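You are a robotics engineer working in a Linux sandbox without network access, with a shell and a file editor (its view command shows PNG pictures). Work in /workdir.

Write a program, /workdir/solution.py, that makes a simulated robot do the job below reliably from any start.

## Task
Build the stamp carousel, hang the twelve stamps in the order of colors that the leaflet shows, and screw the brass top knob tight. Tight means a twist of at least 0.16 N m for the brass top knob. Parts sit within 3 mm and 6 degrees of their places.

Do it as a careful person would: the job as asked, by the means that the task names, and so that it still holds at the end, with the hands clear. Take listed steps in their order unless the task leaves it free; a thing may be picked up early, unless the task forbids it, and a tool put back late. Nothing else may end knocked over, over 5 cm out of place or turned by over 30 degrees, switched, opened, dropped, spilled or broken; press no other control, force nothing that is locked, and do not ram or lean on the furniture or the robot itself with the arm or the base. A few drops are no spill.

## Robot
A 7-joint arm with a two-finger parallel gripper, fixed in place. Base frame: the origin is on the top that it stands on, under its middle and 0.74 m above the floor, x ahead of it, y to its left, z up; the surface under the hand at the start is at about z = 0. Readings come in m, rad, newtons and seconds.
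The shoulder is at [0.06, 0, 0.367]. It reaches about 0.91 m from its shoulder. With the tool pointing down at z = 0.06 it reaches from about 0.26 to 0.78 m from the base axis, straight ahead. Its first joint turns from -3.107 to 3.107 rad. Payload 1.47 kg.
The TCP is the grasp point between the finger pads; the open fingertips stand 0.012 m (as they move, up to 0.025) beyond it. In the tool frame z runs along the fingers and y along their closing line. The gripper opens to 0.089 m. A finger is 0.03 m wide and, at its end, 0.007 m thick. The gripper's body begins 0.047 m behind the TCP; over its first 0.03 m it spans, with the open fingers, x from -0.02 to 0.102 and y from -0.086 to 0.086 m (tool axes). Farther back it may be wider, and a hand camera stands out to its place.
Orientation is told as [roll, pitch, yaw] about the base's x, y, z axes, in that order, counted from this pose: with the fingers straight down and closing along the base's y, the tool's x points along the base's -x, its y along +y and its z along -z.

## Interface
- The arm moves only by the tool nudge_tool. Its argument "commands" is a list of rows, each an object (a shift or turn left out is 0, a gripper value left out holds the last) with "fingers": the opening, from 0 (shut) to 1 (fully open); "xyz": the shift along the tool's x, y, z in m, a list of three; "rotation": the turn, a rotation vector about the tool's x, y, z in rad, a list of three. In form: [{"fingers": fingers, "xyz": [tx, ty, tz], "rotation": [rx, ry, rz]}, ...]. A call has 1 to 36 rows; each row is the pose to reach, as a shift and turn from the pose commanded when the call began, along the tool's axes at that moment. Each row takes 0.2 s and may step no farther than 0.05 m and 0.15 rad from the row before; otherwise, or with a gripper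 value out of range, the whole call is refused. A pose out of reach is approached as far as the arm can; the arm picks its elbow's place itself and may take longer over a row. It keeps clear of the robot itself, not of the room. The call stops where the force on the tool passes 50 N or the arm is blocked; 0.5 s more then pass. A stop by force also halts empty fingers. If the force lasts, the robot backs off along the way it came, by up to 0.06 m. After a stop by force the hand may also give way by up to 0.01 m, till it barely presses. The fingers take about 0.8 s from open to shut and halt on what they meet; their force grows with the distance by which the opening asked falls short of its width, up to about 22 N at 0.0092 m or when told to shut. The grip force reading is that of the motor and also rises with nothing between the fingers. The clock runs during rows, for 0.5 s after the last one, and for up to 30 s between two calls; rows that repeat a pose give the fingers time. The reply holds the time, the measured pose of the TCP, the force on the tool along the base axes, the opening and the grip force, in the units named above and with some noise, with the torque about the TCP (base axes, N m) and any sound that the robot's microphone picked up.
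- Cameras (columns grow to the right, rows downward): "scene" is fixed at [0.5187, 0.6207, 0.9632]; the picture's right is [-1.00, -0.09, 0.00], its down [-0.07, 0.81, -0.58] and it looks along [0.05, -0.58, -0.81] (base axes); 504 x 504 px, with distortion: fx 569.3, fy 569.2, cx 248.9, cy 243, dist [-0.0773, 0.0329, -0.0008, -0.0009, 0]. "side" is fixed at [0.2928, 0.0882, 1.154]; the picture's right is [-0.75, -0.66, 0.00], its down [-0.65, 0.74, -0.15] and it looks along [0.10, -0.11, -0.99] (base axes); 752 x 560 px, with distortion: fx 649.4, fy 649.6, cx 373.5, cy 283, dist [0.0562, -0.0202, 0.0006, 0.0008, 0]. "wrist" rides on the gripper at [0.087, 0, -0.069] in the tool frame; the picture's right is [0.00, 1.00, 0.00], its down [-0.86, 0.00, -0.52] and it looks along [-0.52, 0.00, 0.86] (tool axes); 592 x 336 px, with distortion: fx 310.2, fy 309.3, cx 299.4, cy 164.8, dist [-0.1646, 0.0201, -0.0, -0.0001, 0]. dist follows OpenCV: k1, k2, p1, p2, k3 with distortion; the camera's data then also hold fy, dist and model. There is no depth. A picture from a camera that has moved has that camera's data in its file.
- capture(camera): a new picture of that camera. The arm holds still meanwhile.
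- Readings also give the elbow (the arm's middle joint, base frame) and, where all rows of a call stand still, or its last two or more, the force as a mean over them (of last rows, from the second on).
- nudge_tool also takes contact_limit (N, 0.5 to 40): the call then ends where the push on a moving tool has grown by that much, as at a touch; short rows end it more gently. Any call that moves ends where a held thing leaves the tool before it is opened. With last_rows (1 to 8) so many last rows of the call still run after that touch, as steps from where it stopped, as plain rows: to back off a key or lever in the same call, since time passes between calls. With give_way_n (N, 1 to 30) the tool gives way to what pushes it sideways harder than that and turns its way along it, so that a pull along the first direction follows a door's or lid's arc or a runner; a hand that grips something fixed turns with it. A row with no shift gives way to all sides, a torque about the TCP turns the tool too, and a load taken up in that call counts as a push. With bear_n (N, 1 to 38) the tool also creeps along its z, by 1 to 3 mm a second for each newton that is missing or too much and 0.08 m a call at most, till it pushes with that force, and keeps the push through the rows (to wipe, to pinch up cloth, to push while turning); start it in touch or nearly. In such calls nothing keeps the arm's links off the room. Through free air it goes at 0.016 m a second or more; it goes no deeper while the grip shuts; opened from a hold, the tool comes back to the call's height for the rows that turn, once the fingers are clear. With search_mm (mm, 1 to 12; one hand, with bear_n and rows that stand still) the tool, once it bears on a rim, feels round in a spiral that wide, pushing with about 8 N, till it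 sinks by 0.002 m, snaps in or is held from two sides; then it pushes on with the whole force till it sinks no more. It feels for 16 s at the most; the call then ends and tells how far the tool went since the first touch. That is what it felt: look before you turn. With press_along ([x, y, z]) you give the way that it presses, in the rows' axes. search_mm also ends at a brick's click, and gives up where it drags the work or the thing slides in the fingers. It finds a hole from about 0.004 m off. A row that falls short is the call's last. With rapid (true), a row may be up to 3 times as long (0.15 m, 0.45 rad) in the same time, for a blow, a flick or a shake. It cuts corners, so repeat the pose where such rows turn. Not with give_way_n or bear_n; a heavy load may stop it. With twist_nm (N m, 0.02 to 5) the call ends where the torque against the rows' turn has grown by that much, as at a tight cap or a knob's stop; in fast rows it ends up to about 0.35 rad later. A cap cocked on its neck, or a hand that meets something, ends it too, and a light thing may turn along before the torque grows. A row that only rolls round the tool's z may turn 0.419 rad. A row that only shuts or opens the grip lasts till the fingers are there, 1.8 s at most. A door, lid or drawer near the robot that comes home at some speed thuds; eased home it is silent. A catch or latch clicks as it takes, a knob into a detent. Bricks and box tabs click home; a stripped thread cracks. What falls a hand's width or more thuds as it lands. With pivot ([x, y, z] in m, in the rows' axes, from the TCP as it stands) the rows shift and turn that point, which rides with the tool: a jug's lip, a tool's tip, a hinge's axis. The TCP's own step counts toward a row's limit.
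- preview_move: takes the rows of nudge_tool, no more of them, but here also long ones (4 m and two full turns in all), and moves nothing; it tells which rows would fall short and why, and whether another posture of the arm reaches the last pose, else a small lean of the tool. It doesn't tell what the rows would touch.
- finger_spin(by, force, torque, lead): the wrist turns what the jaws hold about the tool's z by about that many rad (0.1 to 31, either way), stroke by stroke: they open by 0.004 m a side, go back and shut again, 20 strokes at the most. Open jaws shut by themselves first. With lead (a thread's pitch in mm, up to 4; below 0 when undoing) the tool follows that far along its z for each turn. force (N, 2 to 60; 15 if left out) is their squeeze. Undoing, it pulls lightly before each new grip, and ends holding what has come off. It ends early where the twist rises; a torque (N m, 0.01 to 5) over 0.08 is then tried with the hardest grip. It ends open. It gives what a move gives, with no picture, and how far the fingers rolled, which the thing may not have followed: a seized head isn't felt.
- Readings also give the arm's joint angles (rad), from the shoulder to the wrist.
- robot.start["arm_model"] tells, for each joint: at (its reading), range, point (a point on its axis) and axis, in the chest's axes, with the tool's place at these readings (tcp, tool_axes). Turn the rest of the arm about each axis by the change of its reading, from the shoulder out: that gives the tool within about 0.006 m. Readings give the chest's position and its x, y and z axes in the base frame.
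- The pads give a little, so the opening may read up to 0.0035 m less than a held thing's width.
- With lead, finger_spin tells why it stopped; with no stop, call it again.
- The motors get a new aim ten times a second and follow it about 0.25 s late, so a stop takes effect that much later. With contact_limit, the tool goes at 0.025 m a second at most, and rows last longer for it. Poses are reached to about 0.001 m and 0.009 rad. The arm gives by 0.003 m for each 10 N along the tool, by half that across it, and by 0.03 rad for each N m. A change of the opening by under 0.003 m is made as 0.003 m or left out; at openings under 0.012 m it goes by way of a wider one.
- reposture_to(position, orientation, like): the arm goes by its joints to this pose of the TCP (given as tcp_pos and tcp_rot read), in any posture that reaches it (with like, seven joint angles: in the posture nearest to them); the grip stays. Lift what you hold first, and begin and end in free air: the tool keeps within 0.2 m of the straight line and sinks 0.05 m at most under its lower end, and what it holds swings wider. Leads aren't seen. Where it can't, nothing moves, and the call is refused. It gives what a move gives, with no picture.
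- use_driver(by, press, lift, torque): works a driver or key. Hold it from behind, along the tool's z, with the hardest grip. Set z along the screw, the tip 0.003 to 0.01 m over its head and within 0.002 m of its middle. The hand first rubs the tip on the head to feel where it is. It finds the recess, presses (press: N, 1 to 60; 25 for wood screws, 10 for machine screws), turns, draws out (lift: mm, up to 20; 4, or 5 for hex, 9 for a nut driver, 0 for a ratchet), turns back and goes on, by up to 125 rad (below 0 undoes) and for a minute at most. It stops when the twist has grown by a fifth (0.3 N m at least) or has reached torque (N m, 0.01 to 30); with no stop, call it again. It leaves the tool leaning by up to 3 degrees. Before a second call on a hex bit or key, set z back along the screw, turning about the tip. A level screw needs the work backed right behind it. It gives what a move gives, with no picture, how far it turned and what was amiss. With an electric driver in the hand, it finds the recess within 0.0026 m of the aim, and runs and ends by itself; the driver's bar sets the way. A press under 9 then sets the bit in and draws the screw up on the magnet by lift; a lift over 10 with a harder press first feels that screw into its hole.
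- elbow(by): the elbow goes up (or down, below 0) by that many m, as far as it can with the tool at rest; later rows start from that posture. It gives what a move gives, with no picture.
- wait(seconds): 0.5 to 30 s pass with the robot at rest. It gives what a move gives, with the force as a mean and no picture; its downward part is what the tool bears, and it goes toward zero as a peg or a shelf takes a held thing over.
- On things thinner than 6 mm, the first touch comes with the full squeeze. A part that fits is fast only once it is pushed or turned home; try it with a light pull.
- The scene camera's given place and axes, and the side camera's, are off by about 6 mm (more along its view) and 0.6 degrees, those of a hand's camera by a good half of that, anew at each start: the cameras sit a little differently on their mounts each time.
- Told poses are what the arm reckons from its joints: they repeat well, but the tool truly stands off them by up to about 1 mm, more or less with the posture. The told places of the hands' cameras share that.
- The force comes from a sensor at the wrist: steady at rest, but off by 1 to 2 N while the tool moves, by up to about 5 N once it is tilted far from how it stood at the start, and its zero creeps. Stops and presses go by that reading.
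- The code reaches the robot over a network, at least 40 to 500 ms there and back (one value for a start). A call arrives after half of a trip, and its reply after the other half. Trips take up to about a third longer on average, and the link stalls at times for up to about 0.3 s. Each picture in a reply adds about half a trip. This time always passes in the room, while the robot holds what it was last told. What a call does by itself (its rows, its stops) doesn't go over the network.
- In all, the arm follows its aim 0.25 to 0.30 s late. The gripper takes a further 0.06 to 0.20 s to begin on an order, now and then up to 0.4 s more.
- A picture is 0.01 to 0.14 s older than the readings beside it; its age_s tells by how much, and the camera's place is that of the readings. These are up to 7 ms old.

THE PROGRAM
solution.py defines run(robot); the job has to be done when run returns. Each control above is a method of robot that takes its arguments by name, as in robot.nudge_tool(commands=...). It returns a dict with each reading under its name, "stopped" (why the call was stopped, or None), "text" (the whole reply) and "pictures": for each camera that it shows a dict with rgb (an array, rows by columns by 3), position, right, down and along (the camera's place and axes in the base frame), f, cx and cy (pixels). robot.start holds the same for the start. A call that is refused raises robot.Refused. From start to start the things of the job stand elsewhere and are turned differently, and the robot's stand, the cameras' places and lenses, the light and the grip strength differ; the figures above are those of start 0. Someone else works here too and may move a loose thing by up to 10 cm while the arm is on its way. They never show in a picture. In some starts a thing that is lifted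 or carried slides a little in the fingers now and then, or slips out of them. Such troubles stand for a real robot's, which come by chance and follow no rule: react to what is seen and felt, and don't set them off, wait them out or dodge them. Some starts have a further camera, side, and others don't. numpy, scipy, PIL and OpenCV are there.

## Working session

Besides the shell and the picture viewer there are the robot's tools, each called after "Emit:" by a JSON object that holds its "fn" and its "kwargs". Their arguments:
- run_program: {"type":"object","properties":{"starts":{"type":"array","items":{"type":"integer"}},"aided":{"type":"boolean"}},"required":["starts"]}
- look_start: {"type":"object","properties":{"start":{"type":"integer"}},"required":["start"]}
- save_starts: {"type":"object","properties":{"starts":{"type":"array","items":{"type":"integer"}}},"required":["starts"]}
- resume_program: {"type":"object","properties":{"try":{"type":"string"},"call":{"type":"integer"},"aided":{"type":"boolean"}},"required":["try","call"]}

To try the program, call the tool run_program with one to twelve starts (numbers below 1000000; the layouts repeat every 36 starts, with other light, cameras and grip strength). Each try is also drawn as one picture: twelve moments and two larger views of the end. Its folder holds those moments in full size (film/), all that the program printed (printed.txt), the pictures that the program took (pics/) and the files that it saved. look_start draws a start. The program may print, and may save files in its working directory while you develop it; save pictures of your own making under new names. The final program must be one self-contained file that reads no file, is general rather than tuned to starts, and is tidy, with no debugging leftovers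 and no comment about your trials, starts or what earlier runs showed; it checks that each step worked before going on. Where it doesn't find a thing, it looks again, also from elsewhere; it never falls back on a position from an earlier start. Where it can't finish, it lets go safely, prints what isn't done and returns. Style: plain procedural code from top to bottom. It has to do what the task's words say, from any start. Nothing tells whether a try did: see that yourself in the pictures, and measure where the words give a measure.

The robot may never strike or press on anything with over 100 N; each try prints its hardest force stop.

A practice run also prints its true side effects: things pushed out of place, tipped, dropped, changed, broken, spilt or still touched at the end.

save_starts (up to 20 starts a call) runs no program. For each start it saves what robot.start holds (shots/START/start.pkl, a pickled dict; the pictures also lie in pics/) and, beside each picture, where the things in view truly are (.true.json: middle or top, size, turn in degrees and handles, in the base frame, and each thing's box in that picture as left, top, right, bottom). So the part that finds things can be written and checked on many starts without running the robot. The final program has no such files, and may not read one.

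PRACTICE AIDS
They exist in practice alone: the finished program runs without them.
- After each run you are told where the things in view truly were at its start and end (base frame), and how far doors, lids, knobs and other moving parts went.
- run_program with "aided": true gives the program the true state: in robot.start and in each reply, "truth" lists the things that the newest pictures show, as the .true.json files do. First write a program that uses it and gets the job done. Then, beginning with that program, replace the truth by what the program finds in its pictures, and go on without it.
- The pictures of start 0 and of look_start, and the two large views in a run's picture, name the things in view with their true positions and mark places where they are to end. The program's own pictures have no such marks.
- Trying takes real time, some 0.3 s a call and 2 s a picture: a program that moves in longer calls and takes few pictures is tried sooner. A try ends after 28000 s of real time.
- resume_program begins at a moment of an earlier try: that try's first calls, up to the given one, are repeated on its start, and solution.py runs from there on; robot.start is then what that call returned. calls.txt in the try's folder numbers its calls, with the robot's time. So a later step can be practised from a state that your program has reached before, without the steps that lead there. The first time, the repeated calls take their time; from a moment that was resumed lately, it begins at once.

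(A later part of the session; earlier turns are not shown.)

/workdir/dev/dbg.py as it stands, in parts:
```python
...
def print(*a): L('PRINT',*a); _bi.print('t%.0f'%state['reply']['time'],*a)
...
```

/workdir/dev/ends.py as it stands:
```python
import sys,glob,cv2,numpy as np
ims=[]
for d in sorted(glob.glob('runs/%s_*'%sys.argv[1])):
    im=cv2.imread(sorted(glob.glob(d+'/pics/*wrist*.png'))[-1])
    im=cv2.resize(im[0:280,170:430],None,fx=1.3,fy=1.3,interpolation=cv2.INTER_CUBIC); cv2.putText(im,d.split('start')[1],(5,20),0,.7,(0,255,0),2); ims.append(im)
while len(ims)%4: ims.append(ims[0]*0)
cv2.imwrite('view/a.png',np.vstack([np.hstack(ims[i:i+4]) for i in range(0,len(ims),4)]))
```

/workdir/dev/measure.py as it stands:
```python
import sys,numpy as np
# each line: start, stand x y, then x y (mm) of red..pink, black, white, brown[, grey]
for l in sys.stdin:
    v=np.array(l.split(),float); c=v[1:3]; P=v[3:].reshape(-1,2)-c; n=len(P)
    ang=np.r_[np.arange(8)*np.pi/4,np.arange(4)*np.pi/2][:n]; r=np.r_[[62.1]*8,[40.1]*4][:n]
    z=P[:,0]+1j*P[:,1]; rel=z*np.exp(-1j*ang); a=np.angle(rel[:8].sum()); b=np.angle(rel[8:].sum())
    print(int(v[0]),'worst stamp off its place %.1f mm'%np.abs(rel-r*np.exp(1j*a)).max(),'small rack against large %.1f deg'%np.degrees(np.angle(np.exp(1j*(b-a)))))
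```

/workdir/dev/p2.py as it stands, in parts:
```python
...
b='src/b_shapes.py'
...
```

Emit:
{"fn": "run_program", "kwargs": {"starts": [144,145,146,147,148,149,150,151,152,153,154,155]}}

```text
start 144: the program ran to its end; ended at 988 s after 383 calls; force stops 0; side effects: none; picture: runs/035_start144/film.png
truly, at the start (base frame, m): carousel stand middle [0.441, -0.002, 0.115], turned -99.0 degrees; long sleeve middle [0.229, -0.086, 0.029], turned -136.0 degrees; large stamp rack middle [0.756, 0.172, 0.014], turned -149.0 degrees; red stamp middle [0.22, -0.268, 0.032], turned -136.0 degrees; orange stamp middle [0.308, -0.269, 0.032], turned -136.0 degrees; yellow stamp middle [0.266, -0.137, 0.032], turned -136.0 degrees; green stamp middle [0.354, -0.138, 0.032], turned -136.0 degrees; teal stamp middle [0.177, -0.223, 0.032], turned -136.0 degrees; blue stamp middle [0.397, -0.182, 0.032], turned -136.0 degrees; purple stamp middle [0.265, -0.224, 0.032], turned -136.0 degrees; pink stamp middle [0.264, -0.312, 0.032], turned -136.0 degrees; long sleeve middle [0.172, -0.142, 0.029], turned -136.0 degrees; small stamp rack middle [0.571, 0.204, 0.014], turned -149.0 degrees; black stamp middle [0.352, -0.226, 0.032], turned -136.0 degrees; white stamp middle [0.221, -0.18, 0.032], turned -136.0 degrees; brown stamp middle [0.309, -0.181, 0.032], turned -136.0 degrees
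truly, at the end (base frame, m): carousel stand middle [0.441, -0.002, 0.115], turned -99.0 degrees; large stamp rack middle [0.441, -0.002, 0.082], turned 167.0 degrees; red stamp middle [0.494, 0.03, 0.068], turned -132.0 degrees; orange stamp middle [0.455, 0.058, 0.066], turned -95.0 degrees; yellow stamp middle [0.407, 0.05, 0.066], turned -66.0 degrees; green stamp middle [0.381, 0.01, 0.066], turned -55.0 degrees; teal stamp middle [0.39, -0.036, 0.068], turned 79.0 degrees; blue stamp middle [0.428, -0.064, 0.069], turned 64.0 degrees; purple stamp middle [0.475, -0.055, 0.069], turned 120.0 degrees; pink stamp middle [0.502, -0.016, 0.069], turned 121.0 degrees; small stamp rack middle [0.441, -0.002, 0.152], turned -145.0 degrees; black stamp middle [0.474, 0.02, 0.138], turned -149.0 degrees; white stamp middle [0.419, 0.03, 0.137], turned -45.0 degrees; brown stamp middle [0.407, -0.025, 0.138], turned -38.0 degrees; grey stamp middle [0.464, -0.035, 0.139], turned 86.0 degrees; short sleeve middle [0.441, -0.003, 0.174], turned -86.0 degrees
Done.

start 145: the program ran to its end; ended at 949 s after 380 calls; force stops 0; side effects: none; picture: runs/035_start145/film.png
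truly, at the start (base frame, m): carousel stand middle [0.446, -0.353, 0.115], turned -177.0 degrees; long sleeve middle [0.2, -0.234, 0.029], turned -179.0 degrees; large stamp rack middle [0.77, -0.362, 0.014], turned 175.0 degrees; red stamp middle [0.068, -0.359, 0.032], turned -179.0 degrees; orange stamp middle [0.13, -0.421, 0.032], turned -179.0 degrees; yellow stamp middle [0.191, -0.296, 0.032], turned -179.0 degrees; green stamp middle [0.254, -0.357, 0.032], turned -179.0 degrees; teal stamp middle [0.067, -0.297, 0.032], turned -179.0 degrees; blue stamp middle [0.254, -0.419, 0.032], turned -179.0 degrees; purple stamp middle [0.13, -0.359, 0.032], turned -179.0 degrees; pink stamp middle [0.068, -0.421, 0.032], turned -179.0 degrees; long sleeve middle [0.12, -0.235, 0.029], turned -179.0 degrees; small stamp rack middle [0.639, -0.227, 0.014], turned 175.0 degrees; black stamp middle [0.192, -0.42, 0.032], turned -179.0 degrees; white stamp middle [0.129, -0.297, 0.032], turned -179.0 degrees; brown stamp middle [0.192, -0.358, 0.032], turned -179.0 degrees
truly, at the end (base frame, m): carousel stand middle [0.446, -0.353, 0.115], turned -177.0 degrees; long sleeve middle [0.446, -0.353, 0.047], turned 152.0 degrees; large stamp rack middle [0.447, -0.353, 0.082], turned 176.0 degrees; red stamp middle [0.508, -0.356, 0.067], turned 180.0 degrees; orange stamp middle [0.493, -0.312, 0.066], turned -144.0 degrees; yellow stamp middle [0.449, -0.291, 0.066], turned -139.0 degrees; green stamp middle [0.404, -0.307, 0.068], turned -91.0 degrees; teal stamp middle [0.384, -0.35, 0.069], turned 41.0 degrees; blue stamp middle [0.399, -0.395, 0.069], turned 22.0 degrees; purple stamp middle [0.444, -0.416, 0.069], turned 78.0 degrees; pink stamp middle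 [0.488, -0.399, 0.068], turned 135.0 degrees; long sleeve middle [0.446, -0.353, 0.117], turned -153.0 degrees; small stamp rack middle [0.447, -0.353, 0.152], turned 178.0 degrees; black stamp middle [0.486, -0.355, 0.137], turned 164.0 degrees; white stamp middle [0.448, -0.314, 0.137], turned -101.0 degrees; brown stamp middle [0.407, -0.353, 0.138], turned -76.0 degrees
Done.

start 146: the program ran to its end; ended at 967 s after 391 calls; force stops 0; side effects: none; picture: runs/035_start146/film.png
truly, at the start (base frame, m): carousel stand middle [0.314, -0.335, 0.115], turned -174.0 degrees; long sleeve middle [0.1, -0.237, 0.029], turned 180.0 degrees; large stamp rack middle [0.675, -0.392, 0.014], turned -180.0 degrees; red stamp middle [-0.033, -0.361, 0.032], turned 180.0 degrees; orange stamp middle [0.029, -0.423, 0.032], turned 180.0 degrees; yellow stamp middle [0.091, -0.299, 0.032], turned 180.0 degrees; green stamp middle [0.153, -0.361, 0.032], turned 180.0 degrees; teal stamp middle [-0.033, -0.299, 0.032], turned 180.0 degrees; blue stamp middle [0.153, -0.423, 0.032], turned 180.0 degrees; purple stamp middle [0.029, -0.361, 0.032], turned 180.0 degrees; pink stamp middle [-0.033, -0.423, 0.032], turned 180.0 degrees; long sleeve middle [0.02, -0.237, 0.029], turned 180.0 degrees; small stamp rack middle [0.532, -0.27, 0.014], turned -180.0 degrees; black stamp middle [0.091, -0.423, 0.032], turned 180.0 degrees; white stamp middle [0.029, -0.299, 0.032], turned 180.0 degrees; brown stamp middle [0.091, -0.361, 0.032], turned 180.0 degrees
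truly, at the end (base frame, m): carousel stand middle [0.314, -0.335, 0.115], turned -174.0 degrees; long sleeve middle [0.314, -0.335, 0.047], turned 159.0 degrees; large stamp rack middle [0.314, -0.335, 0.082], turned 115.0 degrees; red stamp middle [0.371, -0.309, 0.066], turned -140.0 degrees; orange stamp middle [0.336, -0.278, 0.066], turned 100.0 degrees; yellow stamp middle [0.287, -0.28, 0.067], turned -110.0 degrees; green stamp middle [0.255, -0.315, 0.068], turned -64.0 degrees; teal stamp middle [0.258, -0.363, 0.069], turned 70.0 degrees; blue stamp middle [0.294, -0.394, 0.069], turned 60.0 degrees; purple stamp middle [0.341, -0.392, 0.068], turned 159.0 degrees; pink stamp middle [0.373, -0.357, 0.067], turned -156.0 degrees; long sleeve middle [0.314, -0.335, 0.117], turned -159.0 degrees; small stamp rack middle [0.314, -0.335, 0.152], turned -154.0 degrees; black stamp middle [0.349, -0.318, 0.137], turned -157.0 degrees; white stamp middle [0.296, -0.3, 0.137], turned -49.0 degrees; brown stamp middle [0.279, -0.354, 0.139], turned -44.0 degrees
Done.

start 147: the program ran to its end; ended at 942 s after 383 calls; force stops 0; side effects: none; picture: runs/035_start147/film.png
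truly, at the start (base frame, m): carousel stand middle [0.503, 0.027, 0.115], turned -139.0 degrees; long sleeve middle [0.274, -0.062, 0.029], turned -135.0 degrees; large stamp rack middle [0.762, 0.262, 0.014], turned -130.0 degrees; red stamp middle [0.267, -0.243, 0.032], turned -135.0 degrees; orange stamp middle [0.355, -0.243, 0.032], turned -135.0 degrees; yellow stamp middle [0.311, -0.112, 0.032], turned -135.0 degrees; green stamp middle [0.399, -0.112, 0.032], turned -135.0 degrees; teal stamp middle [0.223, -0.199, 0.032], turned -135.0 degrees; blue stamp middle [0.443, -0.156, 0.032], turned -135.0 degrees; purple stamp middle [0.311, -0.199, 0.032], turned -135.0 degrees; pink stamp middle [0.311, -0.287, 0.032], turned -135.0 degrees; long sleeve middle [0.217, -0.118, 0.029], turned -135.0 degrees; small stamp rack middle [0.577, 0.231, 0.014], turned -130.0 degrees; black stamp middle [0.399, -0.199, 0.032], turned -135.0 degrees; white stamp middle [0.267, -0.156, 0.032], turned -135.0 degrees; brown stamp middle [0.355, -0.156, 0.032], turned -135.0 degrees
truly, at the end (base frame, m): carousel stand middle [0.503, 0.027, 0.115], turned -139.0 degrees; large stamp rack middle [0.504, 0.027, 0.082], turned -137.0 degrees; red stamp middle [0.565, 0.024, 0.068], turned -172.0 degrees; orange stamp middle [0.55, 0.07, 0.066], turned -138.0 degrees; yellow stamp middle [0.506, 0.089, 0.066], turned -135.0 degrees; green stamp middle [0.461, 0.073, 0.066], turned -96.0 degrees; teal stamp middle [0.442, 0.028, 0.068], turned 43.0 degrees; blue stamp middle [0.459, -0.017, 0.069], turned -1.0 degrees; purple stamp middle [0.502, -0.036, 0.069], turned 43.0 degrees; pink stamp middle [0.546, -0.019, 0.069], turned 132.0 degrees; small stamp rack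 middle [0.504, 0.027, 0.152], turned -91.0 degrees; black stamp middle [0.543, 0.026, 0.138], turned 166.0 degrees; white stamp middle [0.505, 0.066, 0.137], turned -98.0 degrees; brown stamp middle [0.464, 0.028, 0.138], turned -75.0 degrees; grey stamp middle [0.503, -0.013, 0.139], turned 63.0 degrees; short sleeve middle [0.503, 0.027, 0.174], turned -118.0 degrees
Done.

start 148: the program ran to its end; ended at 1170 s after 438 calls; force stops 0; side effects: none; picture: runs/035_start148/film.png
truly, at the start (base frame, m): carousel stand middle [0.4, -0.366, 0.115], turned -177.0 degrees; long sleeve middle [0.2, -0.237, 0.029], turned -180.0 degrees; large stamp rack middle [0.738, -0.368, 0.014], turned 171.0 degrees; red stamp middle [0.067, -0.361, 0.032], turned -180.0 degrees; orange stamp middle [0.129, -0.423, 0.032], turned -180.0 degrees; yellow stamp middle [0.191, -0.299, 0.032], turned -180.0 degrees; green stamp middle [0.253, -0.361, 0.032], turned -180.0 degrees; teal stamp middle [0.067, -0.299, 0.032], turned -180.0 degrees; blue stamp middle [0.253, -0.423, 0.032], turned -180.0 degrees; purple stamp middle [0.129, -0.361, 0.032], turned -180.0 degrees; pink stamp middle [0.067, -0.423, 0.032], turned -180.0 degrees; long sleeve middle [0.12, -0.237, 0.029], turned -180.0 degrees; small stamp rack middle [0.616, -0.224, 0.014], turned 171.0 degrees; black stamp middle [0.191, -0.423, 0.032], turned -180.0 degrees; white stamp middle [0.129, -0.299, 0.032], turned -180.0 degrees; brown stamp middle [0.191, -0.361, 0.032], turned -180.0 degrees
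truly, at the end (base frame, m): carousel stand middle [0.4, -0.366, 0.115], turned -177.0 degrees; long sleeve middle [0.4, -0.366, 0.047], turned 152.0 degrees; large stamp rack middle [0.4, -0.366, 0.082], turned 170.0 degrees; red stamp middle [0.45, -0.33, 0.066], turned -141.0 degrees; orange stamp middle [0.41, -0.304, 0.066], turned -109.0 degrees; yellow stamp middle [0.364, -0.317, 0.067], turned -99.0 degrees; green stamp middle [0.338, -0.357, 0.069], turned -52.0 degrees; teal stamp middle [0.35, -0.403, 0.069], turned 78.0 degrees; blue stamp middle [0.39, -0.428, 0.069], turned 85.0 degrees; purple stamp middle [0.437, -0.418, 0.068], turned 170.0 degrees; pink stamp middle [0.462, -0.377, 0.067], turned 173.0 degrees; long sleeve middle [0.4, -0.366, 0.117], turned -153.0 degrees; small stamp rack middle [0.401, -0.366, 0.152], turned -143.0 degrees; black stamp middle [0.432, -0.342, 0.137], turned -159.0 degrees; white stamp middle [0.377, -0.335, 0.138], turned -61.0 degrees; brown stamp middle [0.37, -0.391, 0.139], turned -37.0 degrees
Trying again: the large rack slipped out of the fingers.
Trying again: the dish slipped out of the fingers.
Done.

start 149: the program ran to its end; ended at 971 s after 381 calls; force stops 0; side effects: none; picture: runs/035_start149/film.png
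truly, at the start (base frame, m): carousel stand middle [0.414, 0.022, 0.115], turned -159.0 degrees; large stamp rack middle [0.676, 0.253, 0.014], turned -131.0 degrees; red stamp middle [0.197, -0.243, 0.032], turned -135.0 degrees; orange stamp middle [0.284, -0.243, 0.032], turned -135.0 degrees; yellow stamp middle [0.24, -0.112, 0.032], turned -135.0 degrees; green stamp middle [0.328, -0.112, 0.032], turned -135.0 degrees; teal stamp middle [0.153, -0.199, 0.032], turned -135.0 degrees; blue stamp middle [0.372, -0.156, 0.032], turned -135.0 degrees; purple stamp middle [0.24, -0.199, 0.032], turned -135.0 degrees; pink stamp middle [0.24, -0.287, 0.032], turned -135.0 degrees; small stamp rack middle [0.49, 0.225, 0.014], turned -131.0 degrees; black stamp middle [0.328, -0.199, 0.032], turned -135.0 degrees; white stamp middle [0.197, -0.156, 0.032], turned -135.0 degrees; brown stamp middle [0.284, -0.156, 0.032], turned -135.0 degrees; grey stamp middle [0.284, -0.068, 0.032], turned -135.0 degrees; short sleeve middle [0.553, 0.333, 0.017], turned -131.0 degrees
truly, at the end (base frame, m): carousel stand middle [0.415, 0.022, 0.115], turned -160.0 degrees; large stamp rack middle [0.415, 0.022, 0.082], turned -143.0 degrees; orange stamp middle [0.424, 0.083, 0.066], turned -90.0 degrees; yellow stamp middle [0.379, 0.071, 0.067], turned -9.0 degrees; green stamp middle [0.354, 0.03, 0.068], turned -51.0 degrees; teal stamp middle [0.366, -0.016, 0.069], turned 132.0 degrees; blue stamp middle [0.407, -0.04, 0.069], turned 68.0 degrees; purple stamp middle [0.453, -0.027, 0.068], turned 127.0 degrees; pink stamp middle [0.477, 0.014, 0.067], turned -143.0 degrees; small stamp rack middle [0.415, 0.022, 0.152], turned -54.0 degrees; black stamp middle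 [0.446, 0.045, 0.137], turned -148.0 degrees; white stamp middle [0.391, 0.053, 0.137], turned -3.0 degrees; brown stamp middle [0.383, -0.002, 0.139], turned 101.0 degrees; grey stamp middle [0.439, -0.009, 0.138], turned -179.0 degrees; short sleeve middle [0.414, 0.022, 0.174], turned -81.0 degrees; clip dish middle [0.415, 0.022, 0.2], turned -125.0 degrees
Done.

start 150: the program ran to its end; ended at 975 s after 388 calls; force stops 0; side effects: none; picture: runs/035_start150/film.png
truly, at the start (base frame, m): carousel stand middle [0.473, 0.089, 0.115], turned -144.0 degrees; long sleeve middle [0.274, 0.009, 0.029], turned -135.0 degrees; large stamp rack middle [0.789, 0.312, 0.014], turned -126.0 degrees; red stamp middle [0.267, -0.173, 0.032], turned -135.0 degrees; orange stamp middle [0.355, -0.173, 0.032], turned -135.0 degrees; yellow stamp middle [0.311, -0.041, 0.032], turned -135.0 degrees; green stamp middle [0.399, -0.041, 0.032], turned -135.0 degrees; teal stamp middle [0.223, -0.129, 0.032], turned -135.0 degrees; blue stamp middle [0.443, -0.085, 0.032], turned -135.0 degrees; purple stamp middle [0.311, -0.129, 0.032], turned -135.0 degrees; pink stamp middle [0.311, -0.216, 0.032], turned -135.0 degrees; long sleeve middle [0.217, -0.047, 0.029], turned -135.0 degrees; small stamp rack middle [0.607, 0.267, 0.014], turned -126.0 degrees; black stamp middle [0.399, -0.129, 0.032], turned -135.0 degrees; white stamp middle [0.267, -0.085, 0.032], turned -135.0 degrees; brown stamp middle [0.355, -0.085, 0.032], turned -135.0 degrees
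truly, at the end (base frame, m): carousel stand middle [0.473, 0.089, 0.115], turned -144.0 degrees; long sleeve middle [0.473, 0.089, 0.047], turned -157.0 degrees; large stamp rack middle [0.473, 0.089, 0.082], turned -129.0 degrees; red stamp middle [0.535, 0.096, 0.067], turned -177.0 degrees; orange stamp middle [0.512, 0.137, 0.066], turned -141.0 degrees; yellow stamp middle [0.466, 0.151, 0.066], turned -126.0 degrees; green stamp middle [0.424, 0.127, 0.067], turned -85.0 degrees; teal stamp middle [0.412, 0.082, 0.068], turned 51.0 degrees; blue stamp middle [0.435, 0.041, 0.069], turned 5.0 degrees; purple stamp middle [0.481, 0.028, 0.069], turned 50.0 degrees; pink stamp middle [0.522, 0.05, 0.068], turned 125.0 degrees; long sleeve middle [0.473, 0.089, 0.117], turned -108.0 degrees; small stamp rack middle [0.473, 0.089, 0.152], turned -83.0 degrees; black stamp middle [0.513, 0.094, 0.137], turned 167.0 degrees; white stamp middle [0.469, 0.127, 0.137], turned -87.0 degrees; brown stamp middle [0.435, 0.083, 0.138], turned -67.0 degrees
Done.

start 151: the program ran to its end; ended at 1167 s after 402 calls; force stops 0; side effects: none; picture: runs/035_start151/film.png
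truly, at the start (base frame, m): carousel stand middle [0.477, -0.04, 0.115], turned -160.0 degrees; long sleeve middle [0.238, -0.097, 0.029], turned -135.0 degrees; large stamp rack middle [0.712, 0.194, 0.014], turned -142.0 degrees; red stamp middle [0.232, -0.279, 0.032], turned -135.0 degrees; orange stamp middle [0.32, -0.279, 0.032], turned -135.0 degrees; yellow stamp middle [0.276, -0.147, 0.032], turned -135.0 degrees; green stamp middle [0.363, -0.147, 0.032], turned -135.0 degrees; teal stamp middle [0.188, -0.235, 0.032], turned -135.0 degrees; blue stamp middle [0.407, -0.191, 0.032], turned -135.0 degrees; purple stamp middle [0.276, -0.235, 0.032], turned -135.0 degrees; pink stamp middle [0.276, -0.322, 0.032], turned -135.0 degrees; long sleeve middle [0.182, -0.153, 0.029], turned -135.0 degrees; small stamp rack middle [0.525, 0.201, 0.014], turned -142.0 degrees; black stamp middle [0.363, -0.235, 0.032], turned -135.0 degrees; white stamp middle [0.232, -0.191, 0.032], turned -135.0 degrees; brown stamp middle [0.32, -0.191, 0.032], turned -135.0 degrees
truly, at the end (base frame, m): carousel stand middle [0.477, -0.04, 0.115], turned -160.0 degrees; long sleeve middle [0.477, -0.04, 0.047], turned -160.0 degrees; large stamp rack middle [0.477, -0.04, 0.082], turned -154.0 degrees; red stamp middle [0.533, -0.013, 0.066], turned -139.0 degrees; orange stamp middle [0.498, 0.018, 0.066], turned -97.0 degrees; yellow stamp middle [0.449, 0.015, 0.067], turned -71.0 degrees; green stamp middle [0.419, -0.02, 0.068], turned 24.0 degrees; teal stamp middle [0.422, -0.068, 0.069], turned 76.0 degrees; blue stamp middle [0.458, -0.099, 0.069], turned 78.0 degrees; purple stamp middle [0.504, -0.095, 0.069], turned 65.0 degrees; pink stamp middle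 [0.536, -0.059, 0.067], turned 117.0 degrees; long sleeve middle [0.477, -0.04, 0.117], turned -23.0 degrees; small stamp rack middle [0.477, -0.04, 0.152], turned -66.0 degrees; black stamp middle [0.514, -0.023, 0.137], turned -159.0 degrees; white stamp middle [0.462, -0.004, 0.137], turned -52.0 degrees; brown stamp middle [0.442, -0.057, 0.138], turned -49.0 degrees
Done.

start 152: the program ran to its end; ended at 1021 s after 399 calls; force stops 0; side effects: none; picture: runs/035_start152/film.png
truly, at the start (base frame, m): carousel stand middle [0.4, 0.026, 0.115], turned -153.0 degrees; long sleeve middle [0.203, -0.062, 0.029], turned -135.0 degrees; large stamp rack middle [0.675, 0.251, 0.014], turned -130.0 degrees; red stamp middle [0.197, -0.243, 0.032], turned -135.0 degrees; orange stamp middle [0.284, -0.243, 0.032], turned -135.0 degrees; yellow stamp middle [0.24, -0.112, 0.032], turned -135.0 degrees; green stamp middle [0.328, -0.112, 0.032], turned -135.0 degrees; teal stamp middle [0.153, -0.199, 0.032], turned -135.0 degrees; blue stamp middle [0.372, -0.156, 0.032], turned -135.0 degrees; purple stamp middle [0.24, -0.199, 0.032], turned -135.0 degrees; pink stamp middle [0.24, -0.287, 0.032], turned -135.0 degrees; long sleeve middle [0.146, -0.118, 0.029], turned -135.0 degrees; small stamp rack middle [0.49, 0.22, 0.014], turned -130.0 degrees; black stamp middle [0.328, -0.199, 0.032], turned -135.0 degrees; white stamp middle [0.197, -0.156, 0.032], turned -135.0 degrees; brown stamp middle [0.284, -0.156, 0.032], turned -135.0 degrees
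truly, at the end (base frame, m): carousel stand middle [0.4, 0.026, 0.115], turned -153.0 degrees; large stamp rack middle [0.401, 0.026, 0.082], turned -139.0 degrees; red stamp middle [0.463, 0.023, 0.067], turned -167.0 degrees; orange stamp middle [0.448, 0.068, 0.066], turned -133.0 degrees; yellow stamp middle [0.404, 0.089, 0.066], turned -52.0 degrees; green stamp middle [0.359, 0.073, 0.067], turned -93.0 degrees; teal stamp middle [0.339, 0.031, 0.068], turned 89.0 degrees; blue stamp middle [0.354, -0.013, 0.069], turned -4.0 degrees; purple stamp middle [0.397, -0.035, 0.069], turned 82.0 degrees; pink stamp middle [0.442, -0.02, 0.068], turned 174.0 degrees; small stamp rack middle [0.401, 0.026, 0.152], turned -91.0 degrees; black stamp middle [0.44, 0.025, 0.137], turned 174.0 degrees; white stamp middle [0.402, 0.065, 0.137], turned -44.0 degrees; brown stamp middle [0.361, 0.026, 0.138], turned 63.0 degrees; grey stamp middle [0.4, -0.015, 0.139], turned -136.0 degrees; short sleeve middle [0.401, 0.026, 0.174], turned -132.0 degrees
Trying again: the dish slipped out of the fingers.
Done.

start 153: the program ran to its end; ended at 987 s after 376 calls; force stops 0; side effects: none; picture: runs/035_start153/film.png
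truly, at the start (base frame, m): carousel stand middle [0.445, 0.028, 0.115], turned -144.0 degrees; large stamp rack middle [0.694, 0.269, 0.014], turned -126.0 degrees; red stamp middle [0.197, -0.243, 0.032], turned -135.0 degrees; orange stamp middle [0.284, -0.243, 0.032], turned -135.0 degrees; yellow stamp middle [0.24, -0.112, 0.032], turned -135.0 degrees; green stamp middle [0.328, -0.112, 0.032], turned -135.0 degrees; teal stamp middle [0.153, -0.199, 0.032], turned -135.0 degrees; blue stamp middle [0.372, -0.156, 0.032], turned -135.0 degrees; purple stamp middle [0.24, -0.199, 0.032], turned -135.0 degrees; pink stamp middle [0.24, -0.287, 0.032], turned -135.0 degrees; small stamp rack middle [0.512, 0.224, 0.014], turned -126.0 degrees; black stamp middle [0.328, -0.199, 0.032], turned -135.0 degrees; white stamp middle [0.197, -0.156, 0.032], turned -135.0 degrees; brown stamp middle [0.284, -0.156, 0.032], turned -135.0 degrees; grey stamp middle [0.284, -0.068, 0.032], turned -135.0 degrees; short sleeve middle [0.564, 0.337, 0.017], turned -126.0 degrees
truly, at the end (base frame, m): carousel stand middle [0.445, 0.028, 0.115], turned -144.0 degrees; large stamp rack middle [0.446, 0.028, 0.082], turned -142.0 degrees; red stamp middle [0.507, 0.021, 0.068], turned -169.0 degrees; yellow stamp middle [0.454, 0.089, 0.066], turned -53.0 degrees; green stamp middle [0.408, 0.077, 0.067], turned -96.0 degrees; teal stamp middle [0.385, 0.036, 0.068], turned 87.0 degrees; blue stamp middle [0.398, -0.01, 0.069], turned -6.0 degrees; purple stamp middle [0.439, -0.033, 0.069], turned 83.0 degrees; pink stamp middle [0.484, -0.02, 0.069], turned 173.0 degrees; small stamp rack middle [0.446, 0.028, 0.152], turned -98.0 degrees; black stamp middle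 [0.485, 0.023, 0.138], turned 170.0 degrees; white stamp middle [0.451, 0.069, 0.137], turned -52.0 degrees; brown stamp middle [0.407, 0.032, 0.138], turned 61.0 degrees; grey stamp middle [0.441, -0.012, 0.139], turned 66.0 degrees; short sleeve middle [0.446, 0.028, 0.174], turned -131.0 degrees; clip dish middle [0.446, 0.028, 0.2], turned -121.0 degrees
Done.

start 154: the program ran to its end; ended at 1134 s after 484 calls; force stops 0; side effects: none; picture: runs/035_start154/film.png
truly, at the start (base frame, m): carousel stand middle [0.464, 0.031, 0.115], turned -135.0 degrees; long sleeve middle [0.238, -0.026, 0.029], turned -135.0 degrees; large stamp rack middle [0.695, 0.26, 0.014], turned -136.0 degrees; red stamp middle [0.232, -0.208, 0.032], turned -135.0 degrees; orange stamp middle [0.32, -0.208, 0.032], turned -135.0 degrees; yellow stamp middle [0.276, -0.076, 0.032], turned -135.0 degrees; green stamp middle [0.363, -0.076, 0.032], turned -135.0 degrees; teal stamp middle [0.188, -0.164, 0.032], turned -135.0 degrees; blue stamp middle [0.407, -0.12, 0.032], turned -135.0 degrees; purple stamp middle [0.276, -0.164, 0.032], turned -135.0 degrees; pink stamp middle [0.276, -0.252, 0.032], turned -135.0 degrees; long sleeve middle [0.182, -0.083, 0.029], turned -135.0 degrees; small stamp rack middle [0.507, 0.247, 0.014], turned -136.0 degrees; black stamp middle [0.363, -0.164, 0.032], turned -135.0 degrees; white stamp middle [0.232, -0.12, 0.032], turned -135.0 degrees; brown stamp middle [0.32, -0.12, 0.032], turned -135.0 degrees
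truly, at the end (base frame, m): carousel stand middle [0.464, 0.031, 0.115], turned -135.0 degrees; long sleeve middle [0.464, 0.031, 0.047], turned -158.0 degrees; large stamp rack middle [0.464, 0.032, 0.082], turned -143.0 degrees; red stamp middle [0.526, 0.023, 0.068], turned -179.0 degrees; orange stamp middle [0.513, 0.07, 0.067], turned -146.0 degrees; yellow stamp middle [0.472, 0.094, 0.066], turned -105.0 degrees; green stamp middle [0.425, 0.082, 0.067], turned -97.0 degrees; teal stamp middle [0.402, 0.041, 0.068], turned 37.0 degrees; blue stamp middle [0.415, -0.005, 0.069], turned -10.0 degrees; purple stamp middle [0.455, -0.029, 0.069], turned 76.0 degrees; pink stamp middle [0.502, -0.017, 0.069], turned 125.0 degrees; long sleeve middle [0.464, 0.031, 0.117], turned -27.0 degrees; small stamp rack middle [0.464, 0.032, 0.152], turned -97.0 degrees; black stamp middle [0.503, 0.028, 0.138], turned 151.0 degrees; white stamp middle [0.467, 0.072, 0.137], turned -82.0 degrees; brown stamp middle [0.425, 0.036, 0.138], turned -81.0 degrees
Done.

start 155: the program ran to its end; ended at 1040 s after 409 calls; force stops 0; side effects: none; picture: runs/035_start155/film.png
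truly, at the start (base frame, m): carousel stand middle [0.317, 0.322, 0.115], turned -115.0 degrees; long sleeve middle [0.237, 0.1, 0.029], turned -90.0 degrees; large stamp rack middle [0.361, 0.657, 0.014], turned -90.0 degrees; red stamp middle [0.361, -0.033, 0.032], turned -90.0 degrees; orange stamp middle [0.423, 0.029, 0.032], turned -90.0 degrees; yellow stamp middle [0.299, 0.091, 0.032], turned -90.0 degrees; green stamp middle [0.361, 0.153, 0.032], turned -90.0 degrees; teal stamp middle [0.299, -0.033, 0.032], turned -90.0 degrees; blue stamp middle [0.423, 0.153, 0.032], turned -90.0 degrees; purple stamp middle [0.361, 0.029, 0.032], turned -90.0 degrees; pink stamp middle [0.423, -0.033, 0.032], turned -90.0 degrees; long sleeve middle [0.237, 0.02, 0.029], turned -90.0 degrees; small stamp rack middle [0.239, 0.514, 0.014], turned -90.0 degrees; black stamp middle [0.423, 0.091, 0.032], turned -90.0 degrees; white stamp middle [0.299, 0.029, 0.032], turned -90.0 degrees; brown stamp middle [0.361, 0.091, 0.032], turned -90.0 degrees
truly, at the end (base frame, m): carousel stand middle [0.317, 0.322, 0.115], turned -115.0 degrees; long sleeve middle [0.317, 0.322, 0.047], turned -91.0 degrees; large stamp rack middle [0.317, 0.322, 0.082], turned -139.0 degrees; red stamp middle [0.363, 0.362, 0.067], turned -123.0 degrees; orange stamp middle [0.321, 0.383, 0.066], turned -112.0 degrees; yellow stamp middle [0.275, 0.368, 0.066], turned -60.0 degrees; green stamp middle [0.254, 0.326, 0.067], turned -167.0 degrees; teal stamp middle [0.269, 0.28, 0.068], turned 84.0 degrees; blue stamp middle [0.312, 0.259, 0.069], turned 38.0 degrees; purple stamp middle [0.356, 0.275, 0.069], turned 87.0 degrees; pink stamp middle [0.378, 0.318, 0.068], turned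 -141.0 degrees; long sleeve middle [0.317, 0.322, 0.117], turned -55.0 degrees; small stamp rack middle [0.317, 0.322, 0.152], turned -47.0 degrees; black stamp middle [0.346, 0.349, 0.137], turned -149.0 degrees; white stamp middle [0.291, 0.351, 0.137], turned -61.0 degrees; brown stamp middle [0.29, 0.295, 0.138], turned -29.0 degrees
Trying again: the stamp for slot 4 of the large rack slipped out of the fingers.
Done.
```

```bash
cd /workdir && cmp solution.py runs/035_start144/solution.py && echo "solution.py is the file that ran" && python dev/ends.py 035
python dev/measure.py <<'EOF'
144 441 -2 494 30 455 58 407 50 381 10 390 -36 428 -64 475 -55 502 -16 474 20 419 30 407 -25 464 -35
145 446 -353 508 -356 493 -312 449 -291 404 -307 384 -350 399 -395 444 -416 488 -399 486 -355 448 -314 407 -353
146 314 -335 371 -309 336 -278 287 -280 255 -315 258 -363 294 -394 341 -392 373 -357 349 -318 296 -300 279 -354
147 503 27 565 24 550 70 506 89 461 73 442 28 459 -17 502 -36 546 -19 543 26 505 66 464 28 503 -13
148 400 -366 450 -330 410 -304 364 -317 338 -357 350 -403 390 -428 437 -418 462 -377 432 -342 377 -335 370 -391
150 473 89 535 96 512 137 466 151 424 127 412 82 435 41 481 28 522 50 513 94 469 127 435 83
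151 477 -40 533 -13 498 18 449 15 419 -20 422 -68 458 -99 504 -95 536 -59 514 -23 462 -4 442 -57
152 400 26 463 23 448 68 404 89 359 73 339 31 354 -13 397 -35 442 -20 440 25 402 65 361 26 400 -15
154 464 31 526 23 513 70 472 94 425 82 402 41 415 -5 455 -29 502 -17 503 28 467 72 425 36
155 317 322 363 362 321 383 275 368 254 326 269 280 312 259 356 275 378 318 346 349 291 351 290 295
EOF
python - <<'EOF'
import numpy as np
N=np.nan
# 149 and 153: one stamp of the large rack isn't in the reported list
for s,c,P in ((149,(415,22),[(N,N),(424,83),(379,71),(354,30),(366,-16),(407,-40),(453,-27),(477,14),(446,45),(391,53),(383,-2),(439,-9)]),
              (153,(445,28),[(507,21),(N,N),(454,89),(408,77),(385,36),(398,-10),(439,-33),(484,-20),(485,23),(451,69),(407,32),(441,-12)])):
    P=np.array(P)-c; ang=np.r_[np.arange(8)*np.pi/4,np.arange(4)*np.pi/2]; r=np.r_[[62.1]*8,[40.1]*4]
    rel=(P[:,0]+1j*P[:,1])*np.exp(-1j*ang); a=np.angle(np.nansum(rel[:8])); b=np.angle(rel[8:].sum())
    print(s,'worst stamp off its place %.1f mm'%np.nanmax(np.abs(rel-r*np.exp(1j*a))),'small rack against large %.1f deg'%np.degrees(b-a))
EOF
for d in runs/035_*; do echo -n "$(basename $d) spins: $(grep -c finger_spin $d/calls.txt); "; done; echo
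python - <<'EOF'
import glob,cv2,numpy as np
ims=[]
for s in (149,153):
    for p in sorted(glob.glob(f'/workdir/runs/035_start{s}/pics/*wrist.png'))[-4:-1]:
        im=cv2.resize(cv2.imread(p)[0:280,170:430],None,fx=1.3,fy=1.3,interpolation=cv2.INTER_CUBIC); cv2.putText(im,str(s),(5,20),0,.7,(0,255,0),2); ims.append(im)
cv2.imwrite('/workdir/view/b.png',np.vstack([np.hstack(ims[:3]),np.hstack(ims[3:])]))
EOF
```

```text
solution.py is the file that ran
144 worst stamp off its place 1.8 mm small rack against large 1.6 deg
145 worst stamp off its place 2.2 mm small rack against large 0.9 deg
146 worst stamp off its place 2.1 mm small rack against large 1.8 deg
147 worst stamp off its place 2.0 mm small rack against large 0.4 deg
148 worst stamp off its place 2.9 mm small rack against large 1.8 deg
150 worst stamp off its place 2.3 mm small rack against large 0.7 deg
151 worst stamp off its place 2.8 mm small rack against large -2.0 deg
152 worst stamp off its place 2.7 mm small rack against large 2.5 deg
154 worst stamp off its place 2.7 mm small rack against large 2.4 deg
155 worst stamp off its place 3.3 mm small rack against large 2.2 deg
149 worst stamp off its place 1.7 mm small rack against large -0.1 deg
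153 worst stamp off its place 2.0 mm small rack against large 0.0 deg
035_start144 spins: 3; 035_start145 spins: 3; 035_start146 spins: 3; 035_start147 spins: 3; 035_start148 spins: 3; 035_start149 spins: 3; 035_start150 spins: 3; 035_start151 spins: 3; 035_start152 spins: 3; 035_start153 spins: 3; 035_start154 spins: 3; 035_start155 spins: 3; 
```

View /workdir/view/a.png

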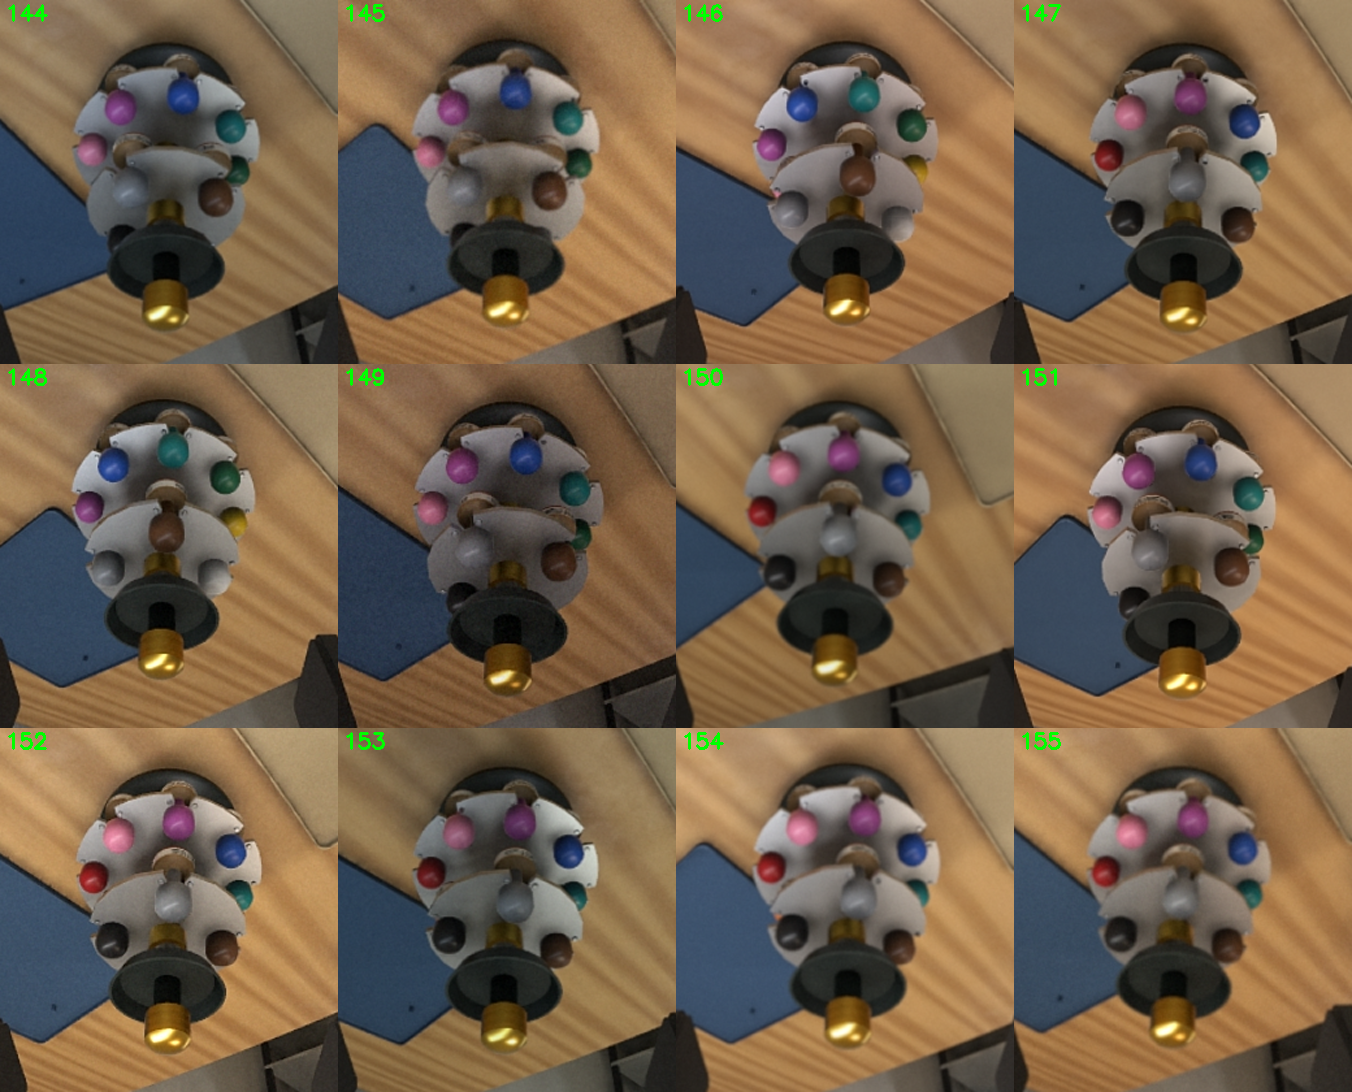

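View /workdir/view/b.png

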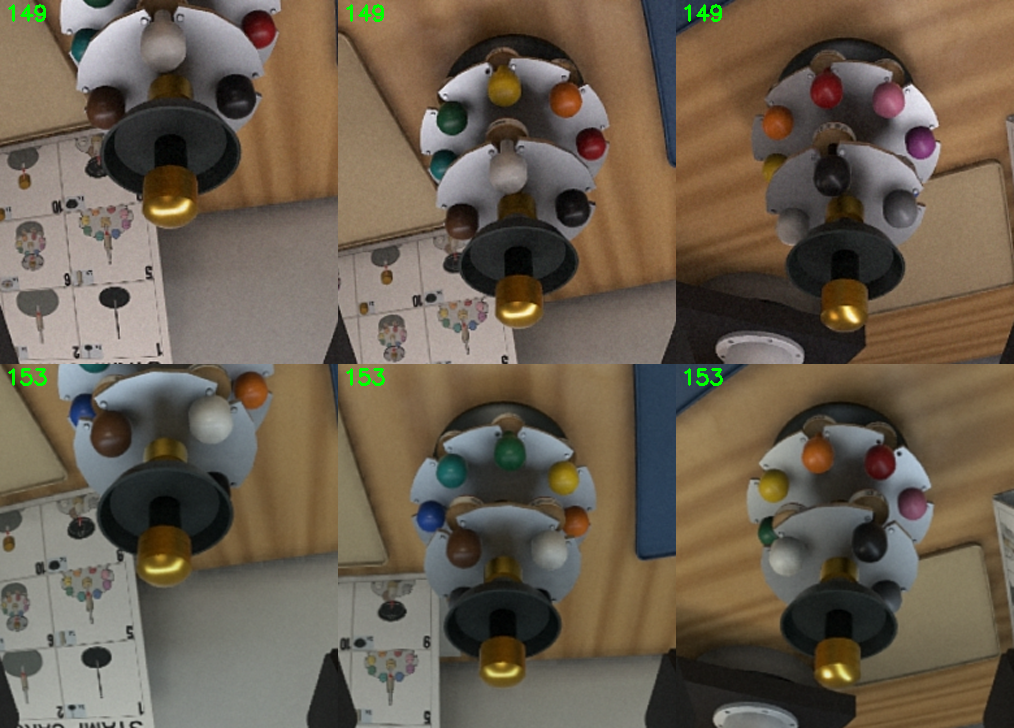

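```bash
cd /workdir; cat dev/measure.py; ls; ls tries 2>/dev/null | tail -20
```

```text
import sys,numpy as np
# each line: start, stand x y, then x y (mm) of red..pink, black, white, brown[, grey]
for l in sys.stdin:
    v=np.array(l.split(),float); c=v[1:3]; P=v[3:].reshape(-1,2)-c; n=len(P)
    ang=np.r_[np.arange(8)*np.pi/4,np.arange(4)*np.pi/2][:n]; r=np.r_[[62.1]*8,[40.1]*4][:n]
    z=P[:,0]+1j*P[:,1]; rel=z*np.exp(-1j*ang); a=np.angle(rel[:8].sum()); b=np.angle(rel[8:].sum())
    print(int(v[0]),'worst stamp off its place %.1f mm'%np.abs(rel-r*np.exp(1j*a)).max(),'small rack against large %.1f deg'%np.degrees(np.angle(np.exp(1j*(b-a)))))
__pycache__
dev
mk.sh
pics
runs
shots
solution.py
src
start0
tools.py
view
```

```bash
cd /workdir; grep -n "def fill_rack" -A110 solution.py
```

```text
1828:def fill_rack(robot, rack):
1829-    """Hangs a rack's stamps one after the other from the same side, turning the rack on by a slot each time."""
1830-    persist(number_slots, robot, rack)
1831-    for round_number in range(4 * RACKS[rack['kind']][0]):
1832-        persist(serve_slot, robot, rack)
1833-        if not waiting_stamps(rack) and abs(misalignment(rack)) < 0.035 + 0.002 * round_number:
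1834-            persist(check_stamps, robot, rack)
1835-            if not waiting_stamps(rack):
1836-                return
1837-    raise RuntimeError(f"the stamps don't hang on the {rack['name']} as they should")
1838-
1839-
1840-# ---------------------------------------------------------------- the knob
1841-
1842-TIGHT_KNOB = 0.2163
1843-
1844-
1845-def see_knob(robot, knob):
1846-    """Notes how high the knob sits on the rod, or that it isn't there."""
1847-    views = look_twice(robot, state['stand']['p'] + 0.21 * UP, slant=0.9, distance=0.22)
1848-    trials = [make_thing('knob', state['stand']['p'] * (1, 1, 0) + height * UP)
1849-              for height in np.linspace(TIGHT_KNOB, knob['seat'], 4)]
1850-    fit(views, trials, np.array([0.003, 0.003, 0.003, 0, 0, 0]))
1851-    found = max(trials, key=lambda trial: trial['match'])
1852-    knob.update(p=found['p'], R=found['R'], where='stand' if is_seen(found) else 'lost')
1853-
1854-
1855-def screw_on(robot, knob):
1856-    """Sets the knob on the rod and turns it down till it is tight."""
1857-    if knob['where'] == 'lost' and is_by_the_rod(knob, 0.02):
1858-        see_knob(robot, knob)
1859-    if knob['where'] == 'stand':
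1860-        p, R = grasp_pose(knob, azimuth(knob['p']) - 1.4, 0)
1861-        travel(robot, p + 0.03 * UP, R, GRIPS['knob'][1])
1862-        steer(robot, p, R)
1863-    else:
1864-        thread(robot, knob)
1865-        knob.update(in_world(knob), where='stand')
1866-        if np.linalg.norm((state['p'] - knob['p'])[:2]) > 0.001 or state['R'][2, 2] > -0.9995:
1867-            set_fingers(robot, 0.042)
1868-            on_top = make_thing('knob', [*state['stand']['p'][:2], knob['p'][2]])
1869-            steer(robot, *grasp_pose(on_top, np.arctan2(state['R'][1, 1], state['R'][0, 1]) - np.pi / 2, 0))
1870-    # Weak fingers slip before they reach the higher twist; the lower one is still above what counts as tight.
1871-    for torque in (0.24, 0.24, 0.24, 0.19):
1872-        if note(robot.finger_spin(by=15, force=15, torque=torque, lead=1.25))['stopped']:
1873-            break
1874-    tight = 'torque' in str(state['reply']['stopped'])
1875-    line(robot, state['p'] + 0.05 * UP)
1876-    see_knob(robot, knob)
1877-    if not tight or knob['where'] != 'stand' or knob['p'][2] > TIGHT_KNOB + 0.003:
1878-        raise RuntimeError("the knob didn't come tight")
1879-    state['tight'] = True
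1880-
1881-
1882-# ---------------------------------------------------------------- the job
1883-
1884-def persist(step, robot, *arguments):
1885-    """Carries out a step, starting it anew when something goes wrong on the way."""
1886-    for attempt in range(6):
1887-        try:
1888-            return step(robot, *arguments)
1889-        except (RuntimeError, robot.Refused) as trouble:
1890-            if attempt == 5:
1891-                raise
1892-            print(f'Trying again: {trouble}.')
1893-            if holding() is None and state['reply']['gripper_width'] < 0.02:
1894-                set_fingers(robot, 0.034)
1895-                line(robot, state['p'] - 0.04 * state['R'][:, 2], step=0.01)
1896-
1897-
1898-def get_ready(robot):
1899-    survey(robot)
1900-    read_leaflet(robot)
1901-
1902-
1903-def add(robot, kind, seat):
1904-    """Puts the next part of a kind on the rod."""
1905-    thing = max((t for t in things_at('table', 'lost') if t['kind'] == kind), key=lambda t: radius_of(t['p']))
1906-    thing['seat'] = seat
1907-    persist(screw_on if kind == 'knob' else mount, robot, thing)
1908-
1909-
1910-def let_down_here(robot):
1911-    line(robot, state['p'] - held_height() * UP, step=0.005, contact_limit=3)
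1912-    release(robot, 'lost')
1913-
1914-
1915-def let_go(robot):
1916-    """Leaves the hand empty and clear of the work."""
1917-    for way in (put_down, let_down_here):
1918-        try:
1919-            if holding() is not None:
1920-                way(robot)
1921-        except Exception as trouble:
1922-            print(f'While letting go: {trouble}.')
1923-    line(robot, [*state['p'][:2], HIGHEST_HAND], contact_limit=10)
1924-
1925-
1926-def run(robot):
1927-    start_up(robot)
1928-    try:
1929-        persist(get_ready, robot)
1930-        add(robot, 'long sleeve', 0.022)
1931-        add(robot, 'large rack', 0.072)
1932-        fill_rack(robot, part('large rack'))
1933-        add(robot, 'long sleeve', 0.092)
1934-        add(robot, 'small rack', 0.142)
1935-        fill_rack(robot, part('small rack'))
1936-        add(robot, 'short sleeve', 0.162)
1937-        add(robot, 'dish', 0.188)
1938-        add(robot, 'knob', 0.2235)
```

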